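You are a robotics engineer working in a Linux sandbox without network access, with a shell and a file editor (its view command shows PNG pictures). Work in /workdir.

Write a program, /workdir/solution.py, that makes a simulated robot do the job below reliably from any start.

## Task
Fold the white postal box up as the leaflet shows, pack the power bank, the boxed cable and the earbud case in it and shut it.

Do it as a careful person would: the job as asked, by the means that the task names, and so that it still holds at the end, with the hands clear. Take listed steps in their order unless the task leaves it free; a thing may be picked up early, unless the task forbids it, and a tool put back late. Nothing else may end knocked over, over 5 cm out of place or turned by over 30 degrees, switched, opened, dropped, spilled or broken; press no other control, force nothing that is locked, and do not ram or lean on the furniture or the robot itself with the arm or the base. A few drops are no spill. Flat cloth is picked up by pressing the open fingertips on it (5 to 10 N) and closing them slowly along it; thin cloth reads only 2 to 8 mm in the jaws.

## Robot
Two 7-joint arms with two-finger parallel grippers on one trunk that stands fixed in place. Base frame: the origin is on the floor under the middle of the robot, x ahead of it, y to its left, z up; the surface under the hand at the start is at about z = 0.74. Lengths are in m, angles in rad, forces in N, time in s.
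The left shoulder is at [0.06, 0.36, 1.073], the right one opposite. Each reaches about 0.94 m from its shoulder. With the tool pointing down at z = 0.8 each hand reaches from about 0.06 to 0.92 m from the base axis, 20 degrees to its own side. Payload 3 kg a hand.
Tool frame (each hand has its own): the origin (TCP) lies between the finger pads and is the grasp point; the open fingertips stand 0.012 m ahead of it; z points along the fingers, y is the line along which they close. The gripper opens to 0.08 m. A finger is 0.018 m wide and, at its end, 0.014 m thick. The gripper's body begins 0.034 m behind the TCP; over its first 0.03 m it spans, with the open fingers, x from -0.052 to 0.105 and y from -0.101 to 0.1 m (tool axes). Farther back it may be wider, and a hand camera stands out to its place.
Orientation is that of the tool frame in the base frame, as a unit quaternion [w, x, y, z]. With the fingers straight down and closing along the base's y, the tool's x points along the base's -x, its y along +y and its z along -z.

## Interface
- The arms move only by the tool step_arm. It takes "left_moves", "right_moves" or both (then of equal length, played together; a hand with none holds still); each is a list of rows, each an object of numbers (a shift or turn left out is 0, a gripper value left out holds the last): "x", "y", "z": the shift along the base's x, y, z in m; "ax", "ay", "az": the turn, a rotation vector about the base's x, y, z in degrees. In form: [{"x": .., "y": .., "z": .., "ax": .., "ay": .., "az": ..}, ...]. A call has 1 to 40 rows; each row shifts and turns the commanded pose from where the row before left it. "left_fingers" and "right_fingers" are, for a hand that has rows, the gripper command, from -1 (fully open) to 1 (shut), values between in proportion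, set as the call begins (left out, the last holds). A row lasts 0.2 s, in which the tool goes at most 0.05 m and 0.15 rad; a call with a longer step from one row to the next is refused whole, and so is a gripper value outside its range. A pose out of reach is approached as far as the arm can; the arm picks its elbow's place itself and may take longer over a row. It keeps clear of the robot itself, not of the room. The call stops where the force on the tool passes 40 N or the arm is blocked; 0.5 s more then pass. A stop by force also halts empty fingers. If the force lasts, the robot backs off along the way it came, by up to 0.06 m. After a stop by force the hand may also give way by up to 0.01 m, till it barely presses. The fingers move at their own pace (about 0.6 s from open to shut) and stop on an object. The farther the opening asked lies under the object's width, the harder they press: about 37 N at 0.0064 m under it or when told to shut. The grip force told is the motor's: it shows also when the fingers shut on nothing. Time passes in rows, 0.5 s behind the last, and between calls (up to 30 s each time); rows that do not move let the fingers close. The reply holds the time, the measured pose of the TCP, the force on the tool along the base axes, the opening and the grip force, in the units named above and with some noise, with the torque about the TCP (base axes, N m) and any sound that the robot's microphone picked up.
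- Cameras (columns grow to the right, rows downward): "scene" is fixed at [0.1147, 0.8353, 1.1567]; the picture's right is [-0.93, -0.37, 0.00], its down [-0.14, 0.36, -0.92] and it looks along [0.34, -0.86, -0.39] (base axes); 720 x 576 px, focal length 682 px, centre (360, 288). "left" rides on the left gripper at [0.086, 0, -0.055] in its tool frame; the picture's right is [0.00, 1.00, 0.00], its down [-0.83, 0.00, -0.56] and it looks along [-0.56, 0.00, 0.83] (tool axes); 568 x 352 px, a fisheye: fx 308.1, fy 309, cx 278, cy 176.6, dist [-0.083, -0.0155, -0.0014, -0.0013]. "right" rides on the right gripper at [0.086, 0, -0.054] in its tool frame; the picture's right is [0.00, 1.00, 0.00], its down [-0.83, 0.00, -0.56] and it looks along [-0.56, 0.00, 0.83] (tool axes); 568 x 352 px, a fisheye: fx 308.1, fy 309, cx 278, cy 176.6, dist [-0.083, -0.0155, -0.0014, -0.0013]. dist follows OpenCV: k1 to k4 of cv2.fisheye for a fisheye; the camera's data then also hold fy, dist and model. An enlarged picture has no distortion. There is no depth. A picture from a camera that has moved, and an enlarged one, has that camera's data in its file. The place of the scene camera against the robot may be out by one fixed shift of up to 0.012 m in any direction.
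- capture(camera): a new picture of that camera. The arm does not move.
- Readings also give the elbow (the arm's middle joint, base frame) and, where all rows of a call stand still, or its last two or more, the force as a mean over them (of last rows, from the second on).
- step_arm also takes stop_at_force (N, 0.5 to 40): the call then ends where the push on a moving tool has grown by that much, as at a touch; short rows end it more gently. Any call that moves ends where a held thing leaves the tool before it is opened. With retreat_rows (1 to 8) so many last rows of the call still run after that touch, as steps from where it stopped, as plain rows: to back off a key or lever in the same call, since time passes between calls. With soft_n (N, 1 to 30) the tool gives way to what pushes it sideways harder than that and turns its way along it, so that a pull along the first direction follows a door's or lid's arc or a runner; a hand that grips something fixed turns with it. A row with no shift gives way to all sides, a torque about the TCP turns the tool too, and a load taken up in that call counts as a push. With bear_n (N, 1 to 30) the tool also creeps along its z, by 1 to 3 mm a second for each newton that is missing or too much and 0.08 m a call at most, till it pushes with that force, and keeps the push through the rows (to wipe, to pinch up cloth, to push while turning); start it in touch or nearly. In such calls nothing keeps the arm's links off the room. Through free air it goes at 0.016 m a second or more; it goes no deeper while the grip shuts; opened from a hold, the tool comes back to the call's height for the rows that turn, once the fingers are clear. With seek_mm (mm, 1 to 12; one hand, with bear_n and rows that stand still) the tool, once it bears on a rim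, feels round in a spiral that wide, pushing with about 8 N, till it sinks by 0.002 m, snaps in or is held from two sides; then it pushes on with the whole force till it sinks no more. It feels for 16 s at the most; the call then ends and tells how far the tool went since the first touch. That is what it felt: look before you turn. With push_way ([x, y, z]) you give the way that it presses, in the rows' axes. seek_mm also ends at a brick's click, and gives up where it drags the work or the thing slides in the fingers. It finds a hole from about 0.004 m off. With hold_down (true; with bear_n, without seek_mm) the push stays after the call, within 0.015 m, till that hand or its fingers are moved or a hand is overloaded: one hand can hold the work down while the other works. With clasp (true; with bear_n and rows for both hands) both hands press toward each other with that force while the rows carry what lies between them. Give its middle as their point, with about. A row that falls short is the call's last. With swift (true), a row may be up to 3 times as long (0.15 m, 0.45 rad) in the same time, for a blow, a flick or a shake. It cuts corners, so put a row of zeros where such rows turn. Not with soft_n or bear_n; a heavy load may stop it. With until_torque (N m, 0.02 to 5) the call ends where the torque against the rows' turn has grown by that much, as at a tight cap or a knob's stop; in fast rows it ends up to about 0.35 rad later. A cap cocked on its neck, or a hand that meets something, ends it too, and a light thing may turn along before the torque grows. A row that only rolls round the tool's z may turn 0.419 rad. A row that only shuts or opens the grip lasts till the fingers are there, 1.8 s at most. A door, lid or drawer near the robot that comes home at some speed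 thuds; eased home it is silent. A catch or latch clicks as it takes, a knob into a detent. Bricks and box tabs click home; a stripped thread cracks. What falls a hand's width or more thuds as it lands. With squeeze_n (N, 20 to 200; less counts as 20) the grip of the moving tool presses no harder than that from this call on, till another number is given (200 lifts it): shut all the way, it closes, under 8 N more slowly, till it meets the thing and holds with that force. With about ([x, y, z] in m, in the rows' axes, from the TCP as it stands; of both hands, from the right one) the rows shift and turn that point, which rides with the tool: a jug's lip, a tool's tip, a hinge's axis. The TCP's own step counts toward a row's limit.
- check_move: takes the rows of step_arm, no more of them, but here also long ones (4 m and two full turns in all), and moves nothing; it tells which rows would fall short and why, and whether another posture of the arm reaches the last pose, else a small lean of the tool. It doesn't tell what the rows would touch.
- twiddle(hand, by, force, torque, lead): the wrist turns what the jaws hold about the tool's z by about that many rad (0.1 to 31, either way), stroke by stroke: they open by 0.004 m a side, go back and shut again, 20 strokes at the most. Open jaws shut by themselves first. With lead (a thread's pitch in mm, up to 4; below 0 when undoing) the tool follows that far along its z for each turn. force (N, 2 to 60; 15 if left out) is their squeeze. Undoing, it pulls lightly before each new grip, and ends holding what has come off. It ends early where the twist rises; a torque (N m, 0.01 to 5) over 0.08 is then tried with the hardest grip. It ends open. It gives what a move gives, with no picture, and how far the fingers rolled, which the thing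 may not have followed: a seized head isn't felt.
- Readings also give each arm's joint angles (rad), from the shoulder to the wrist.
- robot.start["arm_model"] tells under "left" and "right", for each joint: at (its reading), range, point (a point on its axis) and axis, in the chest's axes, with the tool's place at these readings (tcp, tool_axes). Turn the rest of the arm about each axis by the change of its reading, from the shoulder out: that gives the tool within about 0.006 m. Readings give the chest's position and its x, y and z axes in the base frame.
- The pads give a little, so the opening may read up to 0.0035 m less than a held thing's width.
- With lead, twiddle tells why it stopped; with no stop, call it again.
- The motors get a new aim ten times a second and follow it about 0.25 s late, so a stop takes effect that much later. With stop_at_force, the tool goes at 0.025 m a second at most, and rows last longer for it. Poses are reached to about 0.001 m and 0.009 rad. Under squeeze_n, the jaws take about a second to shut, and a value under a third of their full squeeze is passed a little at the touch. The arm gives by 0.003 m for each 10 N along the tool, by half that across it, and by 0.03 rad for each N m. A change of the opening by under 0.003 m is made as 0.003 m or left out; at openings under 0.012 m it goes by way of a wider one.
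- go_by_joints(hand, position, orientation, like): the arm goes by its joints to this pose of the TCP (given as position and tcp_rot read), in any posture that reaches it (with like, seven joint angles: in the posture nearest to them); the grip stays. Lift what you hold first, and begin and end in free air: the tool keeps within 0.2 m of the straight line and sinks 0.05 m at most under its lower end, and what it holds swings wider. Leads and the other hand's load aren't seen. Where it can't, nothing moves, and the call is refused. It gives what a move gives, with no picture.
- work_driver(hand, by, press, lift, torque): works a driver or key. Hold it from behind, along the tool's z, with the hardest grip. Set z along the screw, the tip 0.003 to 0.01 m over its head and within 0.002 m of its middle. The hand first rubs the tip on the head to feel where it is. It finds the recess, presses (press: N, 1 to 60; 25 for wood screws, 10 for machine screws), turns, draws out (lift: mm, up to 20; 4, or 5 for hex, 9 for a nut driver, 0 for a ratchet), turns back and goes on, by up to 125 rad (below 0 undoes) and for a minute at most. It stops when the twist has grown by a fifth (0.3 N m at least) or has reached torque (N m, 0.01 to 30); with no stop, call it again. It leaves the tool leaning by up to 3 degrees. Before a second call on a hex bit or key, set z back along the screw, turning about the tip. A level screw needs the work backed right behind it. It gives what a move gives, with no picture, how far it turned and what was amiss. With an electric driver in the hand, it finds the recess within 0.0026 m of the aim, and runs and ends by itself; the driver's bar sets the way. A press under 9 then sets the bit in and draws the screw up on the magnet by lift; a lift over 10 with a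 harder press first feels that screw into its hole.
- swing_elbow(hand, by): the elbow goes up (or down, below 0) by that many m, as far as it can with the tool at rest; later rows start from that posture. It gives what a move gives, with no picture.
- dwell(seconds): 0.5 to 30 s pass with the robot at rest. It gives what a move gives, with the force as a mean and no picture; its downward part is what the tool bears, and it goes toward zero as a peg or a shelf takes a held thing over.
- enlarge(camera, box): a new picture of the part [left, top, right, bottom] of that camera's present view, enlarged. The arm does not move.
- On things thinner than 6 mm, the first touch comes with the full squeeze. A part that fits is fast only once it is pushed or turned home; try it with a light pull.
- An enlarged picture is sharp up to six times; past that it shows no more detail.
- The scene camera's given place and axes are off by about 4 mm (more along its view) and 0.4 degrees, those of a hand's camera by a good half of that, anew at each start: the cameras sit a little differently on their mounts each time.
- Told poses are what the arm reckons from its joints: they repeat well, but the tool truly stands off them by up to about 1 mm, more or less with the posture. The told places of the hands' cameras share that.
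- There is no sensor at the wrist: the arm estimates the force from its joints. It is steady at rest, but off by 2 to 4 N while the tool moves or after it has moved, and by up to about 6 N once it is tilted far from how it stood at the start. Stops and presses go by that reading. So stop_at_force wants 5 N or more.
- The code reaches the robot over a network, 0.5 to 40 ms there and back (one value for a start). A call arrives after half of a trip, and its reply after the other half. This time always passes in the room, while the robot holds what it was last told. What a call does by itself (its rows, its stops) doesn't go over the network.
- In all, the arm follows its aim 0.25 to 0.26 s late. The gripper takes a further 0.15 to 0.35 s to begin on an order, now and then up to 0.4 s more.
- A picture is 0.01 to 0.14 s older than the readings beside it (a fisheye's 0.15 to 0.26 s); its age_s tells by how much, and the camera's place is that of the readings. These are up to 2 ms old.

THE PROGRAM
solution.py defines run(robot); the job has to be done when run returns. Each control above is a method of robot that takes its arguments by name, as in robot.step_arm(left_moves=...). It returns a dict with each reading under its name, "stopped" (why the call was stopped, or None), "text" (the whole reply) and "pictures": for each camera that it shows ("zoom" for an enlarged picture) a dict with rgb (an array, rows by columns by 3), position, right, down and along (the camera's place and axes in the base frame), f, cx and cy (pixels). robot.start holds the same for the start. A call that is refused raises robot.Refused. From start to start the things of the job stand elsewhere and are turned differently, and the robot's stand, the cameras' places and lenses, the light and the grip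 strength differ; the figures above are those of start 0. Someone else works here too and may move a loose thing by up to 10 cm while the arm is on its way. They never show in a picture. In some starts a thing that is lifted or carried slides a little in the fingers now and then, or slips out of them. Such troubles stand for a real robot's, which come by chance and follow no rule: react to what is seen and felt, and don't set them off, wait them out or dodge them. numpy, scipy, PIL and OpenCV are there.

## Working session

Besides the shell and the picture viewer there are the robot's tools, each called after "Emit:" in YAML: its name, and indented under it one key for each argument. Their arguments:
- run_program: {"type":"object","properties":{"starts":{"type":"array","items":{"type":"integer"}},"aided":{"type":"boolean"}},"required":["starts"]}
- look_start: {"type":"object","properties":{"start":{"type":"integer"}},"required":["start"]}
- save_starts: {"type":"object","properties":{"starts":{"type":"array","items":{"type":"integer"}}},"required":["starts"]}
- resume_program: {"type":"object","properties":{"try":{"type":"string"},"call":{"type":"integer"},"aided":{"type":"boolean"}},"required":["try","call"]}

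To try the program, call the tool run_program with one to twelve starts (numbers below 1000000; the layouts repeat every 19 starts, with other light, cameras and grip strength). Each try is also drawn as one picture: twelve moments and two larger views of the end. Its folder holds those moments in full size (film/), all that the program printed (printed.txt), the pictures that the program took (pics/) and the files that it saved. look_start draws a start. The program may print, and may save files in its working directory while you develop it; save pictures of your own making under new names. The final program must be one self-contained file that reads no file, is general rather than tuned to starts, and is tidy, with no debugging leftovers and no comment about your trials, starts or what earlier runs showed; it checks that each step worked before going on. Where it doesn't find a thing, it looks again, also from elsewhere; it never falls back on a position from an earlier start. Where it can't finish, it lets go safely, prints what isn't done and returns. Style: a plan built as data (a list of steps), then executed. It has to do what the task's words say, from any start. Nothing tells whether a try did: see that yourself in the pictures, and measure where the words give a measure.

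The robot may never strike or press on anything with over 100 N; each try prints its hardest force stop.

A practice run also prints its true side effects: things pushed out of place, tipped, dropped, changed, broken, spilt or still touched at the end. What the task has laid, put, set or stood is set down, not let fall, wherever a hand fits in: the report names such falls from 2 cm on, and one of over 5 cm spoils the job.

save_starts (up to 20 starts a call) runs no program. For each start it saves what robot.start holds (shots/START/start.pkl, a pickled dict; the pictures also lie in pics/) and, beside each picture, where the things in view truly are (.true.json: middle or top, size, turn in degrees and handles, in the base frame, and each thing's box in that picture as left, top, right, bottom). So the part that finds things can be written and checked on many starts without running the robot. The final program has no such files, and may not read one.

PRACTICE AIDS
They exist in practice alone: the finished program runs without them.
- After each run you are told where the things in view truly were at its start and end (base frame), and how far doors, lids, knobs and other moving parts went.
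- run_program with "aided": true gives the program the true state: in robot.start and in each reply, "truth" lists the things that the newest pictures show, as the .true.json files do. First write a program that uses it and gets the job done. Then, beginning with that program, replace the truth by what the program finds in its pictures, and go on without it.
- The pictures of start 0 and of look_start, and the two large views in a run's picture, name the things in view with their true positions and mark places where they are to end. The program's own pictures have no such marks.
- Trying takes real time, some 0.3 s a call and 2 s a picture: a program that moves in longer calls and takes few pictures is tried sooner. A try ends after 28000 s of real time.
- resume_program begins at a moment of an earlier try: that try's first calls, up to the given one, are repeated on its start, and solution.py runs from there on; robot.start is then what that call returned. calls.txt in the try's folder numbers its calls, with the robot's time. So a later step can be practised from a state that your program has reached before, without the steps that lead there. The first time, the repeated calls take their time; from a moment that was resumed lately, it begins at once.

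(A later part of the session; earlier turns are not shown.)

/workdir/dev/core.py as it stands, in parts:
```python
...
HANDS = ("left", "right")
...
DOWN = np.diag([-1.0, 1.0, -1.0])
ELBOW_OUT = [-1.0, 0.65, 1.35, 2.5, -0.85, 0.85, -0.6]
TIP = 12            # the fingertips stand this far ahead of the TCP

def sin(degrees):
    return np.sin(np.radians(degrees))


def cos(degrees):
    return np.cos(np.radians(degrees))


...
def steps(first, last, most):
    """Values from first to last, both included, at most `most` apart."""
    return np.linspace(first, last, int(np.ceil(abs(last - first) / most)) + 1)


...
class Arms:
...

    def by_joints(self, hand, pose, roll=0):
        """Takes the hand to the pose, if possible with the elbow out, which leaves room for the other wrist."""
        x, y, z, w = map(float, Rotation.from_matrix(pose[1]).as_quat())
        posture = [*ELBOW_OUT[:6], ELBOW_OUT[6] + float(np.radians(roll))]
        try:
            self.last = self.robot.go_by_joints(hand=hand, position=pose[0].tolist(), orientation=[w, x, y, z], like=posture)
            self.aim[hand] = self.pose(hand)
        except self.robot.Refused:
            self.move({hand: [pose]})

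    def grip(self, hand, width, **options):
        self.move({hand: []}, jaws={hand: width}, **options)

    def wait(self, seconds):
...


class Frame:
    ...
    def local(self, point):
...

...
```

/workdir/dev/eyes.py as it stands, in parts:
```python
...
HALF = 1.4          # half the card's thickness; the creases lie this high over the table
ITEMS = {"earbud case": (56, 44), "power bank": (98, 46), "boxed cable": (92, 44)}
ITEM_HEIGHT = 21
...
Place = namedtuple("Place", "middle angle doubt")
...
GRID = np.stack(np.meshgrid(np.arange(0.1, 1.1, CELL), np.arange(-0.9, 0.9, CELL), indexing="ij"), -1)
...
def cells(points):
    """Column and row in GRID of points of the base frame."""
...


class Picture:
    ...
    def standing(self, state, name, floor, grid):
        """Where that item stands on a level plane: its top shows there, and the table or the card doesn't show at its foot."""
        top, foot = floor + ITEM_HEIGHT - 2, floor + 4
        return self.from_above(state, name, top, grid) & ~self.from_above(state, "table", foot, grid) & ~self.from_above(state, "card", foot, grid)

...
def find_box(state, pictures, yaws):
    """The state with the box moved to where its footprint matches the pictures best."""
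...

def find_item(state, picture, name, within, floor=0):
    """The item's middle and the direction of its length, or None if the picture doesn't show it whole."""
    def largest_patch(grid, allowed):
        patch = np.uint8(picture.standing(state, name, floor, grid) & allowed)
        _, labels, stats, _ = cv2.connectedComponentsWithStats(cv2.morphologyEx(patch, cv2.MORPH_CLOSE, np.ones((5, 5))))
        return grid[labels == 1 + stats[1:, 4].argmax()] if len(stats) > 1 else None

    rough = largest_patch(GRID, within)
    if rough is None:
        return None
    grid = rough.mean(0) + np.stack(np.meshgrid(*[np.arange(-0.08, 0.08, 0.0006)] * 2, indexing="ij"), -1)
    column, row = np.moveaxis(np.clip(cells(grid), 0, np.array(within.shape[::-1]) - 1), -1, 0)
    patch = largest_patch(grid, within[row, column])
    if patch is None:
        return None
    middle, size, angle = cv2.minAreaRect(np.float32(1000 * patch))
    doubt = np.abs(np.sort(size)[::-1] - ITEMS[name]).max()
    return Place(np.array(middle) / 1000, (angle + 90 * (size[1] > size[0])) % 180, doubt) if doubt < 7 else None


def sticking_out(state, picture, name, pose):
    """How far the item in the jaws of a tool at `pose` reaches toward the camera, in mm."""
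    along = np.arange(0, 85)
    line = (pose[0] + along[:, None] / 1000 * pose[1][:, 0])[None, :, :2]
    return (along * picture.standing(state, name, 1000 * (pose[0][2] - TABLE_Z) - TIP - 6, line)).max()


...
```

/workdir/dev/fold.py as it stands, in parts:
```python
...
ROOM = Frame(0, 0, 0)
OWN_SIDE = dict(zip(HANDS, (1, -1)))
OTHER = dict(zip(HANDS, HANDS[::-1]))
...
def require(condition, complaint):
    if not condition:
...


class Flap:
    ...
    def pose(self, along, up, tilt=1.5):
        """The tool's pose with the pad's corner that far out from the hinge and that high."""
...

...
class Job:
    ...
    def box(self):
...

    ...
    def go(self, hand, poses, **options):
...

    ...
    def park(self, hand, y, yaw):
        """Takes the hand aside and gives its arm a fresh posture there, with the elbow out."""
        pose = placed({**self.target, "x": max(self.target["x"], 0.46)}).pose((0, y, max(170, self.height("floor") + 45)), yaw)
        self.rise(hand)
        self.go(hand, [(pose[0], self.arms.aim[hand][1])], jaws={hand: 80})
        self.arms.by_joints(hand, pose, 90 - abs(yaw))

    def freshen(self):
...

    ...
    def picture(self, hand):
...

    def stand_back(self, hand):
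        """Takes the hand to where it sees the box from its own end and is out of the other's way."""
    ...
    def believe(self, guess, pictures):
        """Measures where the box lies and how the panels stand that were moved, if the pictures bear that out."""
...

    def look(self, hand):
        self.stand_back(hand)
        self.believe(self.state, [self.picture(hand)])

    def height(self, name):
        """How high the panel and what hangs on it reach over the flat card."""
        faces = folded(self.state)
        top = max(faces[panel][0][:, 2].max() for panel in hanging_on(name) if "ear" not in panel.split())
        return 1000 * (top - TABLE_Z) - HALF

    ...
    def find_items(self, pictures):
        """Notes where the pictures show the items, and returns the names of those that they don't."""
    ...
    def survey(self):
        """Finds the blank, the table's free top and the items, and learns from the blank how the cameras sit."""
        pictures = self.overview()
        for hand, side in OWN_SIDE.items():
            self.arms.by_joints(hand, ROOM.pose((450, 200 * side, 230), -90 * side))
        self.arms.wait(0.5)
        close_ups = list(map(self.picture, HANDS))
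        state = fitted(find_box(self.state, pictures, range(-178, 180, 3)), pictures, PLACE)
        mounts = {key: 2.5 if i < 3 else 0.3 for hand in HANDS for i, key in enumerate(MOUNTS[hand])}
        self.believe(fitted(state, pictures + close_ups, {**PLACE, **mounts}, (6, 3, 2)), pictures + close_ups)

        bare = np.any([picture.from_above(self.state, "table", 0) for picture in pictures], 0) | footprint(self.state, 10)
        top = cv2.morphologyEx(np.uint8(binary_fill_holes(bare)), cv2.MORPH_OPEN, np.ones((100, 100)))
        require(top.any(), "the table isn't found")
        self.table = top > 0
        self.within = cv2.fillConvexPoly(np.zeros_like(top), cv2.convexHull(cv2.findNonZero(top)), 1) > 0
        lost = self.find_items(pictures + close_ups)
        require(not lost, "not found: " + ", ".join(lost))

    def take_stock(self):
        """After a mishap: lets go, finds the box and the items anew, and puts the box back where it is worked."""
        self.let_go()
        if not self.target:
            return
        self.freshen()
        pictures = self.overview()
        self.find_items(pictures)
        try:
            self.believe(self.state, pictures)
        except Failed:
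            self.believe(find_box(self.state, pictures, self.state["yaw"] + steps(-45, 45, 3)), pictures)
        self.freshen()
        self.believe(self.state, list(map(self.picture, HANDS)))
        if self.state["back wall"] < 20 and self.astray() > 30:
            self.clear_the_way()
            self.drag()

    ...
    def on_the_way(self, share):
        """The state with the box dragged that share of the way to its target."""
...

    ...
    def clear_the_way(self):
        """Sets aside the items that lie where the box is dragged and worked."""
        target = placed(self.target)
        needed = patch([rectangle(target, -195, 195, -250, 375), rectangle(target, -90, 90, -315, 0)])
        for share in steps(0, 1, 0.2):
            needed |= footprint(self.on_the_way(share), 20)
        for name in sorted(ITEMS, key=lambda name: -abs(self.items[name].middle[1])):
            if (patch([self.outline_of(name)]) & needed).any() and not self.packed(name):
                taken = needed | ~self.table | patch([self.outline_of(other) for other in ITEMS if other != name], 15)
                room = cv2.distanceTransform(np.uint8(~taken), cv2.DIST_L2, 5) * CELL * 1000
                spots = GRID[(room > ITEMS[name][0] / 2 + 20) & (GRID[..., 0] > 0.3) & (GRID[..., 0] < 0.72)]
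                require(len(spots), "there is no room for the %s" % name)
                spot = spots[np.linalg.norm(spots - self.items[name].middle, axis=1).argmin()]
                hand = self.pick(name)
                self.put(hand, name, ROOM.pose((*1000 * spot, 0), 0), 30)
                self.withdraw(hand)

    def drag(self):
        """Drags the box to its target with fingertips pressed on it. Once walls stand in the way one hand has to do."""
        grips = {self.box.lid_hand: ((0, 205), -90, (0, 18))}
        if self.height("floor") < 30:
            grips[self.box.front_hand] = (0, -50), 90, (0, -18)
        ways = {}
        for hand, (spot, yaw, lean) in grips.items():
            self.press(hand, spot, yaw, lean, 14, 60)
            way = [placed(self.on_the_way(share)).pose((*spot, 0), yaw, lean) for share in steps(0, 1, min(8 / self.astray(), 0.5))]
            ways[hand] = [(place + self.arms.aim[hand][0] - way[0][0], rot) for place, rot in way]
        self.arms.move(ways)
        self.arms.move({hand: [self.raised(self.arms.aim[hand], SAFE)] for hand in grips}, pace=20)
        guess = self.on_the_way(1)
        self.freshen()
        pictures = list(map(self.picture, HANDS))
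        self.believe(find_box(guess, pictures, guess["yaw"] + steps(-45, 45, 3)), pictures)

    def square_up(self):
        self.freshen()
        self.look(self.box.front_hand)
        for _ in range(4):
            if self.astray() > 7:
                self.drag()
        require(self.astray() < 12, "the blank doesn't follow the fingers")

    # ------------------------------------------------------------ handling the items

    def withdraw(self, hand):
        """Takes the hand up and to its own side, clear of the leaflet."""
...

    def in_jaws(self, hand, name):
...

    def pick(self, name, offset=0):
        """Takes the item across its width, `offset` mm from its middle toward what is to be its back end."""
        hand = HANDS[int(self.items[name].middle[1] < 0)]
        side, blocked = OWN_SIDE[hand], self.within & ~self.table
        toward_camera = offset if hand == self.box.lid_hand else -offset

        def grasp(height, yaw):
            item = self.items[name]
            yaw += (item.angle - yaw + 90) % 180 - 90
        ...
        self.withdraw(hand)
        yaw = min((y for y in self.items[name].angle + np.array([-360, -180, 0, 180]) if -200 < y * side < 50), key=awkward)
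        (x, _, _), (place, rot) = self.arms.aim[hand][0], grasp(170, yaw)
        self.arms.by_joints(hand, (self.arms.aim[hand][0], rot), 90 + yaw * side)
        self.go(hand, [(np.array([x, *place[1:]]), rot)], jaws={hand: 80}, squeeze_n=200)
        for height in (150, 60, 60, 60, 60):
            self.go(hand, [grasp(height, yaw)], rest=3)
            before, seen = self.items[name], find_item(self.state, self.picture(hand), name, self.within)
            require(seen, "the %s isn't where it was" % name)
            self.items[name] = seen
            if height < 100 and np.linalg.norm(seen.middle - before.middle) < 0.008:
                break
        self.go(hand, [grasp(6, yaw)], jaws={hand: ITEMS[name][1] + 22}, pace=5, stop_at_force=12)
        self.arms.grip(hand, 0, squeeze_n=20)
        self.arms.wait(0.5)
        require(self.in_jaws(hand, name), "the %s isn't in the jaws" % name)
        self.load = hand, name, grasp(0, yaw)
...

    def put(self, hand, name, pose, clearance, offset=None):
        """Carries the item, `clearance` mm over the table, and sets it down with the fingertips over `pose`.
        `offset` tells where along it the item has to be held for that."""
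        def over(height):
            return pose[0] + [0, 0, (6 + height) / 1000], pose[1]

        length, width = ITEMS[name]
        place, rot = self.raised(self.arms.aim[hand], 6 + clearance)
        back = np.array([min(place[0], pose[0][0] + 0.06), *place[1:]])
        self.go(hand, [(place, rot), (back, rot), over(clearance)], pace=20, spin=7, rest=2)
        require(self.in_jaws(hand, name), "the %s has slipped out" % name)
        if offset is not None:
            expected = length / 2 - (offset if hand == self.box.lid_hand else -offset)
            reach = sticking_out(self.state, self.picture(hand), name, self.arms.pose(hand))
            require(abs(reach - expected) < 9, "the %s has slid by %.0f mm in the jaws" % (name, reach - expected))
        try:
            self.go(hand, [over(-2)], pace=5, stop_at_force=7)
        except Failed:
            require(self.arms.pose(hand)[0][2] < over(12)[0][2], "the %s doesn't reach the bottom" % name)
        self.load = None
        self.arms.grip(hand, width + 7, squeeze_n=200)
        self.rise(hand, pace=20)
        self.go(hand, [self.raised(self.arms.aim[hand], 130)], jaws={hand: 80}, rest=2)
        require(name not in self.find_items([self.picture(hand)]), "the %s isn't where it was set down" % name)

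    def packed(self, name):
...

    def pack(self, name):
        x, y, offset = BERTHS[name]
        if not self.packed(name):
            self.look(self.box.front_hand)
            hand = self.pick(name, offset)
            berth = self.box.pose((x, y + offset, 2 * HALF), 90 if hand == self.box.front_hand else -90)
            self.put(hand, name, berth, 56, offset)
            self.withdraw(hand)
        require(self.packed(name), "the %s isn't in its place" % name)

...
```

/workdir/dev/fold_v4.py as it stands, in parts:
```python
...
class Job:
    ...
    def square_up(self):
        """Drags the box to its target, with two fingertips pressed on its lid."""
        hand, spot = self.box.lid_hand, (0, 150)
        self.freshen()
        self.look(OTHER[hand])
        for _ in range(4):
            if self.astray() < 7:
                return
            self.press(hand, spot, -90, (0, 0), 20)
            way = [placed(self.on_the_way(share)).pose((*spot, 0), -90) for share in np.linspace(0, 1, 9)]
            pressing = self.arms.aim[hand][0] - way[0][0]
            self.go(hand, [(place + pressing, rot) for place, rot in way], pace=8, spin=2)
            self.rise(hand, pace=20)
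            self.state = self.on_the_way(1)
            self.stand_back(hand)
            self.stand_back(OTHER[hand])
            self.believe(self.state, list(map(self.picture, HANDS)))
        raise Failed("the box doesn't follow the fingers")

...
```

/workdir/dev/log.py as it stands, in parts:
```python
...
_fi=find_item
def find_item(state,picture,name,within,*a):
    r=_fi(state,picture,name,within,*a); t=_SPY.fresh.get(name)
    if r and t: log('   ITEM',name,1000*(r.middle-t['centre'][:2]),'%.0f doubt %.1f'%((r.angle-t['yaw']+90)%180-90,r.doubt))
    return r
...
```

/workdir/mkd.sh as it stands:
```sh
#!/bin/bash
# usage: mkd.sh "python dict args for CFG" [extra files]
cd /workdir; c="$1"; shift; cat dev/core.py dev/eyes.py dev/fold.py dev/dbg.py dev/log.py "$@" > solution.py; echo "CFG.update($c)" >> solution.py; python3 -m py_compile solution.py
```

```bash
cd /workdir && cat > dev/ed.py <<'P'
class Ed:
    def __init__(s,n): s.p='/workdir/dev/%s.py'%n; s.t=open(s.p).read()
    def rep(s,a,b,n=1):
        assert s.t.count(a)==n,(a,s.t.count(a)); s.t=s.t.replace(a,b); s.save()
    def between(s,a,b,new):
        i=s.t.index(a); j=s.t.index(b,i) if b else len(s.t); s.t=s.t[:i]+new+s.t[j:]; s.save()
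    def save(s): open(s.p,'w').write(s.t)
c,e,f,l=Ed('core'),Ed('eyes'),Ed('fold'),Ed('log')
P
python3 - <<'P'
exec(open('/workdir/dev/ed.py').read())
c.rep('''ELBOW_OUT = [-1.0, 0.65, 1.35, 2.5, -0.85, 0.85, -0.6]
''','''ELBOW_UP = [0.0, -0.3, 0.0, 2.6, 0.0, 0.85, 0.0]
ELBOW_OUT = [-1.0, 0.65, 1.35, 2.5, -0.85, 0.85, 0.97]      # leaves room for the other wrist
''')
c.between('    def by_joints','        try:','''    def by_joints(self, hand, pose, posture, roll):
        """Takes the hand to the pose, if possible in that posture, with the wrist turned on by `roll` degrees."""
        x, y, z, w = map(float, Rotation.from_matrix(pose[1]).as_quat())
        like = [*posture[:6], posture[6] + float(np.radians(roll))]
''')
c.rep('like=posture)','like=like)')
e.rep("top, foot = floor + ITEM_HEIGHT - 2, floor + 4","top, foot = floor + ITEM_HEIGHT - 3, floor + 7")
e.between('def find_item(','def sticking_out','''def find_item(state, picture, name, within):
    """The item's middle, the direction of its length, and by how many mm its size is off; None if it isn't in view."""
    def largest_patch(grid, allowed):
        patch = np.uint8(picture.standing(state, name, 0, grid) & allowed)
        _, labels, stats, _ = cv2.connectedComponentsWithStats(cv2.morphologyEx(patch, cv2.MORPH_CLOSE, np.ones((5, 5))))
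        return grid[labels == 1 + stats[1:, 4].argmax()] if len(stats) > 1 else None

    rough = largest_patch(GRID, within)
    if rough is None:
        return None
    grid = rough.mean(0) + np.stack(np.meshgrid(*[np.arange(-0.08, 0.08, 0.0006)] * 2, indexing="ij"), -1)
    column, row = np.moveaxis(np.clip(cells(grid), 0, np.array(within.shape[::-1]) - 1), -1, 0)
    patch = largest_patch(grid, within[row, column])
    if patch is None:
        return None
    middle, size, angle = cv2.minAreaRect(np.float32(1000 * patch))
    doubt = np.abs(np.sort(size)[::-1] - ITEMS[name]).max()
    return Place(np.array(middle) / 1000, (angle + 90 * (size[1] > size[0])) % 180, doubt) if doubt < 25 else None


''')
f.rep("self.arms.by_joints(hand, pose, 90 - abs(yaw))","self.arms.by_joints(hand, pose, ELBOW_OUT, -abs(yaw))")
f.rep("ROOM.pose((450, 200 * side, 230), -90 * side))","ROOM.pose((450, 200 * side, 230), -90 * side), ELBOW_OUT, -90)")
f.rep('''    def look(self, hand):
        self.stand_back(hand)
        self.believe(self.state, [self.picture(hand)])
''','''    def views(self, *hands):
        for hand in hands:
            self.stand_back(hand)
        return list(map(self.picture, hands))

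    def look(self, *hands):
        self.believe(self.state, self.views(*hands))
''')
f.rep('''        self.believe(self.state, list(map(self.picture, HANDS)))
        if self.state["back''','''        self.look(*HANDS)
        if self.state["back''')
f.rep('''        guess = self.on_the_way(1)
        self.freshen()
        pictures = list(map(self.picture, HANDS))
        self.believe(find_box(guess, pictures, guess["yaw"] + steps(-45, 45, 3)), pictures)
''','''        self.state = self.on_the_way(1)
        self.freshen()
        self.find_box_again(self.views(*HANDS))
''')
f.rep('''        try:
            self.believe(self.state, pictures)
        except Failed:
            self.believe(find_box(self.state, pictures, self.state["yaw"] + steps(-45, 45, 3)), pictures)
        self.freshen()
''','''        self.find_box_again(pictures)
        self.freshen()
''')
f.rep('''    def height(self, name):''','''    def find_box_again(self, pictures):
        self.believe(find_box(self.state, pictures, self.state["yaw"] + steps(-45, 45, 3)), pictures)

    def height(self, name):''')
f.rep('''and not self.packed(name):
                taken''','''and not self.in_box(name):
                taken''')
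f.rep("(GRID[..., 0] > 0.3) & (GRID[..., 0] < 0.72)","(GRID[..., 0] > 0.38) & (GRID[..., 0] < 0.74)")
f.rep('''                hand = self.pick(name)
                self.put(hand, name, ROOM.pose((*1000 * spot, 0), 0), 30)
''','''                hand = self.approach(name)
                self.pick(hand, name)
                self.put(hand, name, ROOM.pose((*1000 * spot, 0), 0), 30)
''')
f.between('    def pick(self','    def put(self','''    def look_at(self, hand, name, doubt=10):
        seen = find_item(self.state, self.picture(hand), name, self.within)
        require(seen and seen.doubt < doubt, "the %s isn't where it was expected" % name)
        self.items[name] = seen

    def approach(self, name, offset=0):
        """Brings a hand over the item, `offset` mm from its middle toward what is to be its back end."""
        hand = HANDS[int(self.items[name].middle[1] < 0)]
        side, blocked = OWN_SIDE[hand], self.within & ~self.table
        toward_camera = offset if hand == self.box.lid_hand else -offset

        def over(height, yaw):
            item = self.items[name]
            yaw += (item.angle - yaw + 90) % 180 - 90
            return ROOM.pose((*(1000 * item.middle - toward_camera * np.array([cos(yaw), sin(yaw)])), height), yaw)

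        def awkward(yaw):
            place, rot = over(0, yaw)
            return abs(yaw * side + 60) + (patch([[place, place + 0.1 * rot[:, 0]]], 30) & blocked).sum()

        self.withdraw(OTHER[hand])
        self.withdraw(hand)
        yaw = min((y for y in self.items[name].angle + np.array([-360, -180, 0, 180]) if -180 < y * side < 60), key=awkward)
        (x, _, _), (place, rot) = self.arms.aim[hand][0], over(170, yaw)
        self.arms.by_joints(hand, (self.arms.aim[hand][0], rot), ELBOW_UP, yaw * side)
        self.go(hand, [(np.array([x, *place[1:]]), rot), over(150, yaw)], jaws={hand: 80}, squeeze_n=200, rest=3)
        self.look_at(hand, name, 25)
        for _ in range(4):
            before = self.items[name].middle
            self.go(hand, [over(60, yaw)], rest=3)
            self.look_at(hand, name, 25)
            if np.linalg.norm(self.items[name].middle - before) < 0.008:
                break
        self.go(hand, [over(60, yaw)], jaws={hand: ITEMS[name][1] + 22})
        return hand

    def pick(self, hand, name):
        """Takes the item under the hand across its width."""
        place, rot = self.arms.aim[hand]
        self.go(hand, [(place - [0, 0, 0.054], rot)], pace=5, stop_at_force=12)
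        self.arms.grip(hand, 0, squeeze_n=20)
        self.arms.wait(0.5)
        require(self.in_jaws(hand, name), "the %s isn't in the jaws" % name)
        self.load = hand, name, (place - [0, 0, 0.06], rot)

''')
f.rep('''        require(name not in self.find_items([self.picture(hand)]), "the %s isn't where it was set down" % name)
''','''        self.look_at(hand, name)

    def in_box(self, name):
        return (np.abs(self.box.local((*self.items[name].middle, 0))[:2]) < (100, 75)).all()
''')
f.between('''        if not self.packed(name):
            self.look(self.box.front''','''        require(self.packed(name)''','''        self.look(self.box.front_hand)
        hand = self.approach(name, offset)
        if not self.packed(name):
            self.pick(hand, name)
            self.put(hand, name, self.box.pose((x, y + offset, 2 * HALF), 90 if hand == self.box.front_hand else -90), 56, offset)
        self.withdraw(hand)
''')
f.rep("def look_at(self, hand, name, doubt=10):","def look_at(self, hand, name):")
f.rep("require(seen and seen.doubt < doubt,","require(seen,")
f.rep("self.look_at(hand, name, 25)","self.look_at(hand, name)",2)
l.rep("def find_item(state,picture,name,within,*a):","def find_item(state,picture,name,within,*a):")
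P
./mkd.sh "last=99"
```

```text
(no output)
```

Emit:
run_program:
  starts: [6,1,14,9,3]
  aided: true

```text
start 6: the program ran to its end; ended at 653 s after 426 calls; force stops 5, the hardest at 47 N; side effects: post box inner is still touched; picture: runs/089_start6/film.png
truly, at the start (base frame, m): white postal box middle [0.443, 0.074, 0.741], turned -156.0 degrees; power bank middle [0.431, 0.498, 0.75], turned 36.0 degrees; white postal box inside top [0.444, 0.073, 0.743], turned -156.0 degrees; boxed cable middle [0.379, -0.307, 0.75], turned -146.0 degrees; earbud case middle [0.526, -0.323, 0.75], turned -118.0 degrees; white postal box left front ear middle [0.516, 0.217, 0.741], turned to -0.0 degrees (shut 90.0, open 0.0); white postal box left side middle [0.557, 0.124, 0.741], turned to 0.0 degrees (shut 90.0, open 0.0); white postal box front wall middle [0.404, 0.165, 0.741], turned to -0.0 degrees (shut 90.0, open 0.0); white postal box wall top middle [0.393, 0.189, 0.741], turned to -0.0 degrees (shut 90.0, open 0.0); white postal box right lid wing middle [0.418, -0.151, 0.741], turned to 0.0 degrees (shut 90.0, open 0.0); white postal box lid flap middle [0.557, -0.185, 0.741], turned to 0.0 degrees (shut 90.0, open 0.0); white postal box inner wall middle [0.383, 0.212, 0.741], turned to 0.0 degrees (shut 90.0, open 0.0); white postal box lid middle [0.521, -0.103, 0.741], turned to 0.0 degrees (shut 90.0, open 0.0); white postal box right back ear middle [0.37, -0.066, 0.741], turned to 0.0 degrees (shut 90.0, open 0.0); white postal box back wall middle [0.483, -0.017, 0.741], turned to -0.0 degrees (shut 90.0, open 0.0); white postal box left back ear middle [0.597, 0.034, 0.741], turned to 0.0 degrees (shut 90.0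, open 0.0)
truly, at the end (base frame, m): white postal box middle [0.476, 0.01, 0.742], turned -179.0 degrees; power bank middle [0.431, 0.498, 0.75], turned 36.0 degrees; white postal box inside top [0.476, 0.009, 0.743], turned -179.0 degrees; boxed cable middle [0.381, -0.383, 0.75], turned -179.0 degrees; earbud case middle [0.524, -0.366, 0.75], turned -180.0 degrees; white postal box inner wall middle [0.475, 0.102, 0.805], turned to 12.7 degrees (shut 90.0, open 0.0); white postal box wall top middle [0.475, 0.112, 0.782], turned to 46.2 degrees (shut 90.0, open 0.0); white postal box front wall middle [0.475, 0.1, 0.76], turned to 55.7 degrees (shut 90.0, open 0.0); white postal box back wall middle [0.477, -0.089, 0.742], turned to -0.0 degrees (shut 90.0, open 0.0); white postal box right front ear middle [0.402, 0.083, 0.765], turned to 89.5 degrees (shut 90.0, open 0.0); white postal box left front ear middle [0.548, 0.084, 0.765], turned to 90.1 degrees (shut 90.0, open 0.0); white postal box right side middle [0.374, 0.009, 0.764], turned to 89.0 degrees (shut 90.0, open 0.0); white postal box left side middle [0.578, 0.011, 0.764], turned to 88.9 degrees (shut 90.0, open 0.0); white postal box left back ear middle [0.591, -0.084, 0.764], turned to -27.9 degrees (shut 90.0, open 0.0); white postal box right back ear middle [0.36, -0.085, 0.764], turned to -35.2 degrees (shut 90.0, open 0.0); white postal box lid middle [0.478, -0.183, 0.742], turned to 0.0 degrees (shut 90.0, open 0.0)
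truly, parts that move: white postal box left front ear turns from 90 (shut) to 0 (open) degrees: -0 at the start, -53.2 to 153.7 on the way, 90.1 at the end; white postal box left side turns from 90 (shut) to 0 (open) degrees: 0 at the start, 0 to 152.9 on the way, 88.9 at the end; white postal box front wall turns from 90 (shut) to 0 (open) degrees: -0 at the start, -0.1 to 91.1 on the way, 55.7 at the end; white postal box wall top turns from 90 (shut) to 0 (open) degrees: -0 at the start, -0.7 to 86.5 on the way, 46.2 at the end; white postal box right lid wing turns from 90 (shut) to 0 (open) degrees: 0 at the start, 0 to 0.1 on the way, 0.1 at the end; white postal box lid flap turns from 90 (shut) to 0 (open) degrees: 0 at the start, 0 to 0 on the way, 0 at the end; white postal box inner wall turns from 90 (shut) to 0 (open) degrees: 0 at the start, 0 to 30.4 on the way, 12.7 at the end; white postal box lid turns from 90 (shut) to 0 (open) degrees: 0 at the start, -0.1 to 0.1 on the way, 0 at the end
[11] the arm stopped: stopped in row 2 (right hand): the force on the tool passed its limit at 40 N (the readings a
[11] the arm stopped: stopped in row 3 (left hand): the force on the tool passed its limit at 45 N (the readings ar
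[11] the arm stopped: stopped in row 2 (left hand): the force on the tool passed its limit at 47 N (the readings ar
[11] the arm stopped: stopped in row 2 (left hand): the force on the tool passed its limit at 45 N (the readings ar
[11] the arm stopped: stopped in row 2 (left hand): the force on the tool passed its limit at 46 N (the readings ar
fside=31/26 nside=27/20 fside=91/91 nside=91/93 ffear=89/90 nfear=88/? iwall=15/9 fwall=37/36 fwall=52/51 iwall=60/12 fwall=50/51 iwall=63/13 fwall=53/51 iwall=59/13 fwall=51/51 iwall=61/12
[11] NOT DONE

start 1: the program ran to its end; ended at 390 s after 261 calls; force stops 0; side effects: none; picture: runs/089_start1/film.png
truly, at the start (base frame, m): white postal box middle [0.493, 0.02, 0.741], turned -6.0 degrees; power bank middle [0.368, 0.373, 0.75], turned -45.0 degrees; white postal box inside top [0.493, 0.021, 0.743], turned -6.0 degrees; boxed cable middle [0.436, -0.239, 0.75], turned -109.0 degrees; earbud case middle [0.62, -0.185, 0.75], turned 48.0 degrees; white postal box lid middle [0.514, 0.212, 0.741], turned to 0.0 degrees (shut 90.0, open 0.0); white postal box lid flap middle [0.524, 0.301, 0.741], turned to 0.0 degrees (shut 90.0, open 0.0); white postal box right lid wing middle [0.628, 0.202, 0.741], turned to 0.0 degrees (shut 90.0, open 0.0); white postal box back wall middle [0.504, 0.118, 0.741], turned to -0.0 degrees (shut 90.0, open 0.0); white postal box left lid wing middle [0.401, 0.227, 0.741], turned to 0.0 degrees (shut 90.0, open 0.0); white postal box right back ear middle [0.627, 0.104, 0.741], turned to 0.0 degrees (shut 90.0, open 0.0); white postal box left back ear middle [0.381, 0.131, 0.741], turned to 0.0 degrees (shut 90.0, open 0.0); white postal box inner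 wall middle [0.476, -0.13, 0.741], turned to 0.0 degrees (shut 90.0, open 0.0); white postal box wall top middle [0.479, -0.105, 0.741], turned to -0.0 degrees (shut 90.0, open 0.0); box leaflet middle [0.815, 0.132, 0.873], turned -88.0 degrees; white postal box front wall middle [0.482, -0.079, 0.741], turned to -0.0 degrees (shut 90.0, open 0.0)
truly, at the end (base frame, m): white postal box middle [0.503, -0.052, 0.742], turned 1.0 degrees; power bank middle [0.368, 0.373, 0.75], turned -45.0 degrees; white postal box inside top [0.503, -0.05, 0.743], turned 1.0 degrees; boxed cable middle [0.391, -0.436, 0.75], turned 180.0 degrees; earbud case middle [0.641, -0.36, 0.75], turned 0.0 degrees; white postal box back wall middle [0.502, 0.047, 0.742], turned to 0.0 degrees (shut 90.0, open 0.0); white postal box left side middle [0.401, -0.054, 0.764], turned to 88.8 degrees (shut 90.0, open 0.0); white postal box right side middle [0.606, -0.05, 0.764], turned to 87.3 degrees (shut 90.0, open 0.0); white postal box left back ear middle [0.386, 0.041, 0.764], turned to -32.2 degrees (shut 90.0, open 0.0); white postal box inner wall middle [0.506, -0.185, 0.787], turned to 25.2 degrees (shut 90.0, open 0.0); white postal box right back ear middle [0.618, 0.045, 0.763], turned to -31.9 degrees (shut 90.0, open 0.0); white postal box left front ear middle [0.431, -0.126, 0.765], turned to 91.4 degrees (shut 90.0, open 0.0); white postal box right front ear middle [0.579, -0.124, 0.765], turned to 89.5 degrees (shut 90.0, open 0.0); white postal box front wall middle [0.505, -0.148, 0.753], turned to 30.7 degrees (shut 90.0, open 0.0); white postal box wall top middle [0.505, -0.17, 0.766], turned to 1.4 degrees (shut 90.0, open 0.0); white postal box lid middle [0.5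, 0.141, 0.742], turned to -0.0 degrees (shut 90.0, open 0.0)
truly, parts that move: white postal box lid turns from 90 (shut) to 0 (open) degrees: 0 at the start, -0.1 to 0.1 on the way, -0 at the end; white postal box lid flap turns from 90 (shut) to 0 (open) degrees: 0 at the start, 0 to 0 on the way, 0 at the end; white postal box right lid wing turns from 90 (shut) to 0 (open) degrees: 0 at the start, 0 to 0.1 on the way, 0.1 at the end; white postal box back wall turns from 90 (shut) to 0 (open) degrees: -0 at the start, -0 to -0 on the way, 0 at the end; white postal box left lid wing turns from 90 (shut) to 0 (open) degrees: 0 at the start, 0 to 0.1 on the way, 0.1 at the end; white postal box right back ear turns from 90 (shut) to 0 (open) degrees: 0 at the start, -58.5 to 0 on the way, -31.9 at the end; white postal box left back ear turns from 90 (shut) to 0 (open) degrees: 0 at the start, -58.6 to 0 on the way, -32.2 at the end; white postal box inner wall turns from 90 (shut) to 0 (open) degrees: 0 at the start, -0.1 to 55.3 on the way, 25.2 at the end
[10] look 248 [ 4.  19.6 -0.1] fwall=15/31 iwall=30/25 fbear=-38/-32 nbear=-38/-32
[11] the arm stopped: row 3 (row 3: the arm would meet the other arm; short by 0.016 m and 0.0 rad)
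[11] the arm stopped: row 1 (row 1: the arm would meet the other arm; short by 0.008 m and 0.0 rad)
[11] the arm stopped: row 1 (row 1: the arm would meet the other arm; short by 0.008 m and 0.0 rad)
[11] the arm stopped: row 1 (row 1: the arm would meet the other arm; short by 0.008 m and 0.0 rad)
[11] the arm stopped: row 1 (row 1: the arm would meet the other arm; short by 0.008 m and 0.0 rad)
fside=31/24 nside=34/30 fside=92/92 nside=91/92 ffear=90/90 nfear=90/92 iwall=30/25
[11] NOT DONE

start 14: the program ran to its end; ended at 782 s after 507 calls; force stops 5, the hardest at 48 N; side effects: none; picture: runs/089_start14/film.png
truly, at the start (base frame, m): white postal box middle [0.479, -0.002, 0.741], turned 21.0 degrees; power bank middle [0.619, 0.498, 0.75], turned -115.0 degrees; white postal box inside top [0.479, 0.0, 0.743], turned 21.0 degrees; boxed cable middle [0.415, -0.268, 0.75], turned -88.0 degrees; earbud case middle [0.592, -0.249, 0.75], turned -175.0 degrees; white postal box right lid wing middle [0.514, 0.223, 0.741], turned to 0.0 degrees (shut 90.0, open 0.0); white postal box right back ear middle [0.559, 0.136, 0.741], turned to 0.0 degrees (shut 90.0, open 0.0); white postal box inner wall middle [0.534, -0.142, 0.741], turned to -0.0 degrees (shut 90.0, open 0.0); box leaflet middle [0.866, 0.166, 0.873], turned -100.0 degrees; white postal box wall top middle [0.525, -0.118, 0.741], turned to -0.0 degrees (shut 90.0, open 0.0); white postal box right side middle [0.595, 0.044, 0.741], turned to 0.0 degrees (shut 90.0, open 0.0); white postal box front wall middle [0.515, -0.094, 0.741], turned to -0.0 degrees (shut 90.0, open 0.0); white postal box right front ear middle [0.632, -0.051, 0.741], turned to -0.0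 degrees (shut 90.0, open 0.0); white postal box lid middle [0.409, 0.178, 0.741], turned to -0.0 degrees (shut 90.0, open 0.0); white postal box back wall middle [0.443, 0.091, 0.741], turned to -0.0 degrees (shut 90.0, open 0.0); white postal box lid flap middle [0.376, 0.262, 0.741], turned to 0.0 degrees (shut 90.0, open 0.0)
truly, at the end (base frame, m): white postal box middle [0.515, -0.02, 0.742], turned 2.0 degrees; power bank middle [0.619, 0.498, 0.75], turned -115.0 degrees; white postal box inside top [0.515, -0.018, 0.743], turned 2.0 degrees; boxed cable middle [0.383, -0.43, 0.75], turned -179.0 degrees; earbud case middle [0.656, -0.36, 0.75], turned -180.0 degrees; white postal box inner wall middle [0.519, -0.11, 0.785], turned to 80.2 degrees (shut 90.0, open 0.0); white postal box wall top middle [0.52, -0.131, 0.775], turned to 40.5 degrees (shut 90.0, open 0.0); white postal box front wall middle [0.519, -0.113, 0.756], turned to 41.0 degrees (shut 90.0, open 0.0); white postal box back wall middle [0.511, 0.08, 0.742], turned to -0.1 degrees (shut 90.0, open 0.0); white postal box left front ear middle [0.446, -0.097, 0.763], turned to 88.1 degrees (shut 90.0, open 0.0); white postal box right front ear middle [0.592, -0.091, 0.764], turned to 86.5 degrees (shut 90.0, open 0.0); white postal box left side middle [0.415, -0.024, 0.764], turned to 91.6 degrees (shut 90.0, open 0.0); white postal box right side middle [0.617, -0.015, 0.764], turned to 89.9 degrees (shut 90.0, open 0.0); white postal box right back ear middle [0.623, 0.082, 0.764], turned to -22.3 degrees (shut 90.0, open 0.0); white postal box left back ear middle [0.397, 0.07, 0.764], turned to -33.8 degrees (shut 90.0, open 0.0); white postal box lid middle [0.507, 0.173, 0.742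], turned to 0.1 degrees (shut 90.0, open 0.0)
truly, parts that move: white postal box right lid wing turns from 90 (shut) to 0 (open) degrees: 0 at the start, 0 to 0.2 on the way, 0.2 at the end; white postal box right back ear turns from 90 (shut) to 0 (open) degrees: 0 at the start, -44.4 to 0 on the way, -22.3 at the end; white postal box inner wall turns from 90 (shut) to 0 (open) degrees: -0 at the start, -0.4 to 139.8 on the way, 80.2 at the end; white postal box wall top turns from 90 (shut) to 0 (open) degrees: -0 at the start, -0.4 to 78 on the way, 40.5 at the end; white postal box right side turns from 90 (shut) to 0 (open) degrees: 0 at the start, 0 to 150.5 on the way, 89.9 at the end; white postal box front wall turns from 90 (shut) to 0 (open) degrees: -0 at the start, -0 to 90.8 on the way, 41 at the end; white postal box right front ear turns from 90 (shut) to 0 (open) degrees: -0 at the start, -44.4 to 155.8 on the way, 86.5 at the end; white postal box lid turns from 90 (shut) to 0 (open) degrees: -0 at the start, -0.3 to 0.3 on the way, 0.1 at the end
[2] the arm stopped: stopped in row 9 (left hand): the force on the tool passed its limit at 48 N (the readings ar
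[11] the tabs haven't clicked home
[11] the arm stopped: stopped in row 3 (right hand): the force on the tool passed its limit at 43 N (the readings a
[11] the arm stopped: stopped in row 3 (right hand): the force on the tool passed its limit at 42 N (the readings a
[11] the arm stopped: stopped in row 2 (right hand): the force on the tool passed its limit at 43 N (the readings a
[11] the arm stopped: stopped in row 3 (right hand): the force on the tool passed its limit at 46 N (the readings a
fside=43/33 nside=19/21 fside=91/90 nside=93/93 ffear=92/91 nfear=94/? iwall=28/24 fwall=30/32 fwall=54/52 iwall=111/81 fwall=44/41 iwall=111/72 fwall=45/41 iwall=115/81 fwall=45/41 iwall=117/80
[11] NOT DONE

start 9: the program ran to its end; ended at 215 s after 146 calls; force stops 0; side effects: none; picture: runs/089_start9/film.png
truly, at the start (base frame, m): white postal box middle [0.372, 0.027, 0.741], turned -6.0 degrees; power bank middle [0.45, 0.487, 0.75], turned 154.0 degrees; white postal box inside top [0.372, 0.029, 0.743], turned -6.0 degrees; boxed cable middle [0.369, -0.252, 0.75], turned 57.0 degrees; earbud case middle [0.249, -0.221, 0.75], turned -21.0 degrees; box leaflet middle [0.663, 0.137, 0.873], turned -91.0 degrees; white postal box right lid wing middle [0.507, 0.21, 0.741], turned to 0.0 degrees (shut 90.0, open 0.0); white postal box right back ear middle [0.506, 0.112, 0.741], turned to 0.0 degrees (shut 90.0, open 0.0); white postal box lid flap middle [0.404, 0.308, 0.741], turned to 0.0 degrees (shut 90.0, open 0.0); white postal box lid middle [0.394, 0.219, 0.741], turned to 0.0 degrees (shut 90.0, open 0.0); white postal box back wall middle [0.383, 0.126, 0.741], turned to -0.0 degrees (shut 90.0, open 0.0); white postal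 box right front ear middle [0.484, -0.088, 0.741], turned to -0.0 degrees (shut 90.0, open 0.0); white postal box right side middle [0.495, 0.013, 0.741], turned to 0.0 degrees (shut 90.0, open 0.0); white postal box left lid wing middle [0.28, 0.235, 0.741], turned to 0.0 degrees (shut 90.0, open 0.0); white postal box inner wall middle [0.355, -0.122, 0.741], turned to 0.0 degrees (shut 90.0, open 0.0); white postal box wall top middle [0.358, -0.097, 0.741], turned to -0.0 degrees (shut 90.0, open 0.0)
truly, at the end (base frame, m): white postal box middle [0.372, 0.027, 0.741], turned -6.0 degrees; power bank middle [0.45, 0.487, 0.75], turned 154.0 degrees; white postal box inside top [0.372, 0.029, 0.743], turned -6.0 degrees; boxed cable middle [0.519, -0.377, 0.75], turned 0.0 degrees; earbud case middle [0.249, -0.221, 0.75], turned -21.0 degrees; white postal box lid flap middle [0.404, 0.308, 0.741], turned to 0.0 degrees (shut 90.0, open 0.0); white postal box inner wall middle [0.355, -0.122, 0.741], turned to 0.0 degrees (shut 90.0, open 0.0); white postal box lid middle [0.394, 0.219, 0.741], turned to 0.0 degrees (shut 90.0, open 0.0); white postal box left lid wing middle [0.28, 0.235, 0.741], turned to 0.0 degrees (shut 90.0, open 0.0); white postal box wall top middle [0.358, -0.097, 0.741], turned to -0.0 degrees (shut 90.0, open 0.0); white postal box left front ear middle [0.237, -0.06, 0.741], turned to -0.0 degrees (shut 90.0, open 0.0); white postal box front wall middle [0.361, -0.071, 0.741], turned to -0.0 degrees (shut 90.0, open 0.0); white postal box right lid wing middle [0.507, 0.21, 0.741], turned to 0.0 degrees (shut 90.0, open 0.0); white postal box back wall middle [0.383, 0.126, 0.741], turned to -0.0 degrees (shut 90.0, open 0.0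); white postal box left back ear middle [0.26, 0.139, 0.741], turned to 0.0 degrees (shut 90.0, open 0.0); white postal box right front ear middle [0.484, -0.088, 0.741], turned to -0.0 degrees (shut 90.0, open 0.0)
truly, parts that move: white postal box right lid wing turns from 90 (shut) to 0 (open) degrees: 0 at the start, 0 to 0 on the way, 0 at the end; white postal box right back ear turns from 90 (shut) to 0 (open) degrees: 0 at the start, 0 to 0 on the way, 0 at the end; white postal box lid flap turns from 90 (shut) to 0 (open) degrees: 0 at the start, 0 to 0 on the way, 0 at the end; white postal box lid turns from 90 (shut) to 0 (open) degrees: 0 at the start, 0 to 0 on the way, 0 at the end; white postal box back wall turns from 90 (shut) to 0 (open) degrees: -0 at the start, -0 to -0 on the way, -0 at the end; white postal box right front ear turns from 90 (shut) to 0 (open) degrees: -0 at the start, -0 to -0 on the way, -0 at the end; white postal box right side turns from 90 (shut) to 0 (open) degrees: 0 at the start, 0 to 0 on the way, 0 at the end; white postal box left lid wing turns from 90 (shut) to 0 (open) degrees: 0 at the start, 0 to 0 on the way, 0 at the end
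[1] the arm stopped: row 6 (row 6: joint 2, 4 at its end (1 is at the shoulder); short by 0.023 m and 0.0 rad)
[1] the arm stopped: row 6 (row 6: joint 2, 4 at its end (1 is at the shoulder); short by 0.025 m and 0.0 rad)
[1] the arm stopped: row 6 (row 6: joint 2, 4 at its end (1 is at the shoulder); short by 0.025 m and 0.0 rad)
[1] the arm stopped: row 6 (row 6: joint 2, 4 at its end (1 is at the shoulder); short by 0.022 m and 0.0 rad)
[1] the arm stopped: row 6 (row 6: joint 2, 4 at its end (1 is at the shoulder); short by 0.025 m and 0.0 rad)

[1] NOT DONE

start 3: the program ran to its end; ended at 631 s after 406 calls; force stops 4, the hardest at 47 N; side effects: none; picture: runs/089_start3/film.png
truly, at the start (base frame, m): white postal box middle [0.712, 0.056, 0.741], turned 6.0 degrees; power bank middle [0.613, 0.446, 0.75], turned -58.0 degrees; white postal box inside top [0.712, 0.058, 0.743], turned 6.0 degrees; boxed cable middle [0.597, -0.212, 0.75], turned -9.0 degrees; earbud case middle [0.697, -0.446, 0.75], turned 52.0 degrees; white postal box left front ear middle [0.6, -0.059, 0.741], turned to -0.0 degrees (shut 90.0, open 0.0); white postal box left lid wing middle [0.578, 0.239, 0.741], turned to 0.0 degrees (shut 90.0, open 0.0); white postal box inner wall middle [0.728, -0.094, 0.741], turned to 0.0 degrees (shut 90.0, open 0.0); white postal box left back ear middle [0.578, 0.141, 0.741], turned to 0.0 degrees (shut 90.0, open 0.0); white postal box wall top middle [0.725, -0.069, 0.741], turned to -0.0 degrees (shut 90.0, open 0.0); white postal box front wall middle [0.723, -0.043, 0.741], turned to -0.0 degrees (shut 90.0, open 0.0); white postal box lid middle [0.691, 0.248, 0.741], turned to 0.0 degrees (shut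 90.0, open 0.0); white postal box left side middle [0.589, 0.043, 0.741], turned to 0.0 degrees (shut 90.0, open 0.0); white postal box lid flap middle [0.682, 0.337, 0.741], turned to 0.0 degrees (shut 90.0, open 0.0); white postal box back wall middle [0.701, 0.155, 0.741], turned to -0.0 degrees (shut 90.0, open 0.0); white postal box right front ear middle [0.846, -0.032, 0.741], turned to -0.0 degrees (shut 90.0, open 0.0)
truly, at the end (base frame, m): white postal box middle [0.665, -0.01, 0.742], turned 4.0 degrees; power bank middle [0.613, 0.446, 0.75], turned -58.0 degrees; white postal box inside top [0.665, -0.008, 0.743], turned 4.0 degrees; boxed cable middle [0.583, -0.256, 0.75], turned -6.0 degrees; earbud case middle [0.697, -0.446, 0.75], turned 52.0 degrees; white postal box inner wall middle [0.671, -0.103, 0.789], turned to 72.0 degrees (shut 90.0, open 0.0); white postal box wall top middle [0.672, -0.122, 0.774], turned to 36.8 degrees (shut 90.0, open 0.0); white postal box front wall middle [0.671, -0.104, 0.756], turned to 40.2 degrees (shut 90.0, open 0.0); white postal box back wall middle [0.658, 0.089, 0.742], turned to -0.1 degrees (shut 90.0, open 0.0); white postal box right front ear middle [0.743, -0.08, 0.765], turned to 87.1 degrees (shut 90.0, open 0.0); white postal box left front ear middle [0.597, -0.089, 0.764], turned to 87.2 degrees (shut 90.0, open 0.0); white postal box right back ear middle [0.766, 0.095, 0.764], turned to -13.0 degrees (shut 90.0, open 0.0); white postal box left side middle [0.564, -0.017, 0.764], turned to 90.8 degrees (shut 90.0, open 0.0); white postal box right side middle [0.767, -0.004, 0.764], turned to 87.7 degrees (shut 90.0, open 0.0); white postal box left back ear middle [0.545, 0.078, 0.764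], turned to -30.0 degrees (shut 90.0, open 0.0); white postal box lid middle [0.652, 0.183, 0.742], turned to 0.1 degrees (shut 90.0, open 0.0)
truly, parts that move: white postal box left front ear turns from 90 (shut) to 0 (open) degrees: -0 at the start, -55.2 to 153.8 on the way, 87.2 at the end; white postal box left lid wing turns from 90 (shut) to 0 (open) degrees: 0 at the start, 0 to 0.1 on the way, 0.1 at the end; white postal box inner wall turns from 90 (shut) to 0 (open) degrees: 0 at the start, -0.1 to 124.3 on the way, 72 at the end; white postal box left back ear turns from 90 (shut) to 0 (open) degrees: 0 at the start, -55.2 to 0 on the way, -30 at the end; white postal box wall top turns from 90 (shut) to 0 (open) degrees: -0 at the start, -0 to 70.6 on the way, 36.8 at the end; white postal box front wall turns from 90 (shut) to 0 (open) degrees: -0 at the start, -0.1 to 91.5 on the way, 40.2 at the end; white postal box lid turns from 90 (shut) to 0 (open) degrees: 0 at the start, -0.3 to 0.1 on the way, 0.1 at the end; white postal box left side turns from 90 (shut) to 0 (open) degrees: 0 at the start, 0 to 153.4 on the way, 90.8 at the end
[11] the tabs haven't clicked home
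[11] the arm stopped: stopped in row 3 (right hand): the force on the tool passed its limit at 44 N (the readings a
[11] look 314 [-0.1  4.   0.1] wtop=0/36 iwall=107/72 fbear=-38/-13 nbear=-38/-30
[11] the arm stopped: stopped in row 2 (right hand): the force on the tool passed its limit at 47 N (the readings a
[11] the arm stopped: stopped in row 3 (right hand): the force on the tool passed its limit at 42 N (the readings a
[11] the arm stopped: stopped in row 3 (right hand): the force on the tool passed its limit at 43 N (the readings a
fside=31/27 nside=28/24 fside=88/87 nside=91/92 ffear=90/91 nfear=90/90 iwall=20/16 fwall=33/34 fwall=53/? iwall=103/72 fwall=40/? iwall=107/? fwall=43/? iwall=108/72 fwall=43/? iwall=107/?
[11] NOT DONE
```

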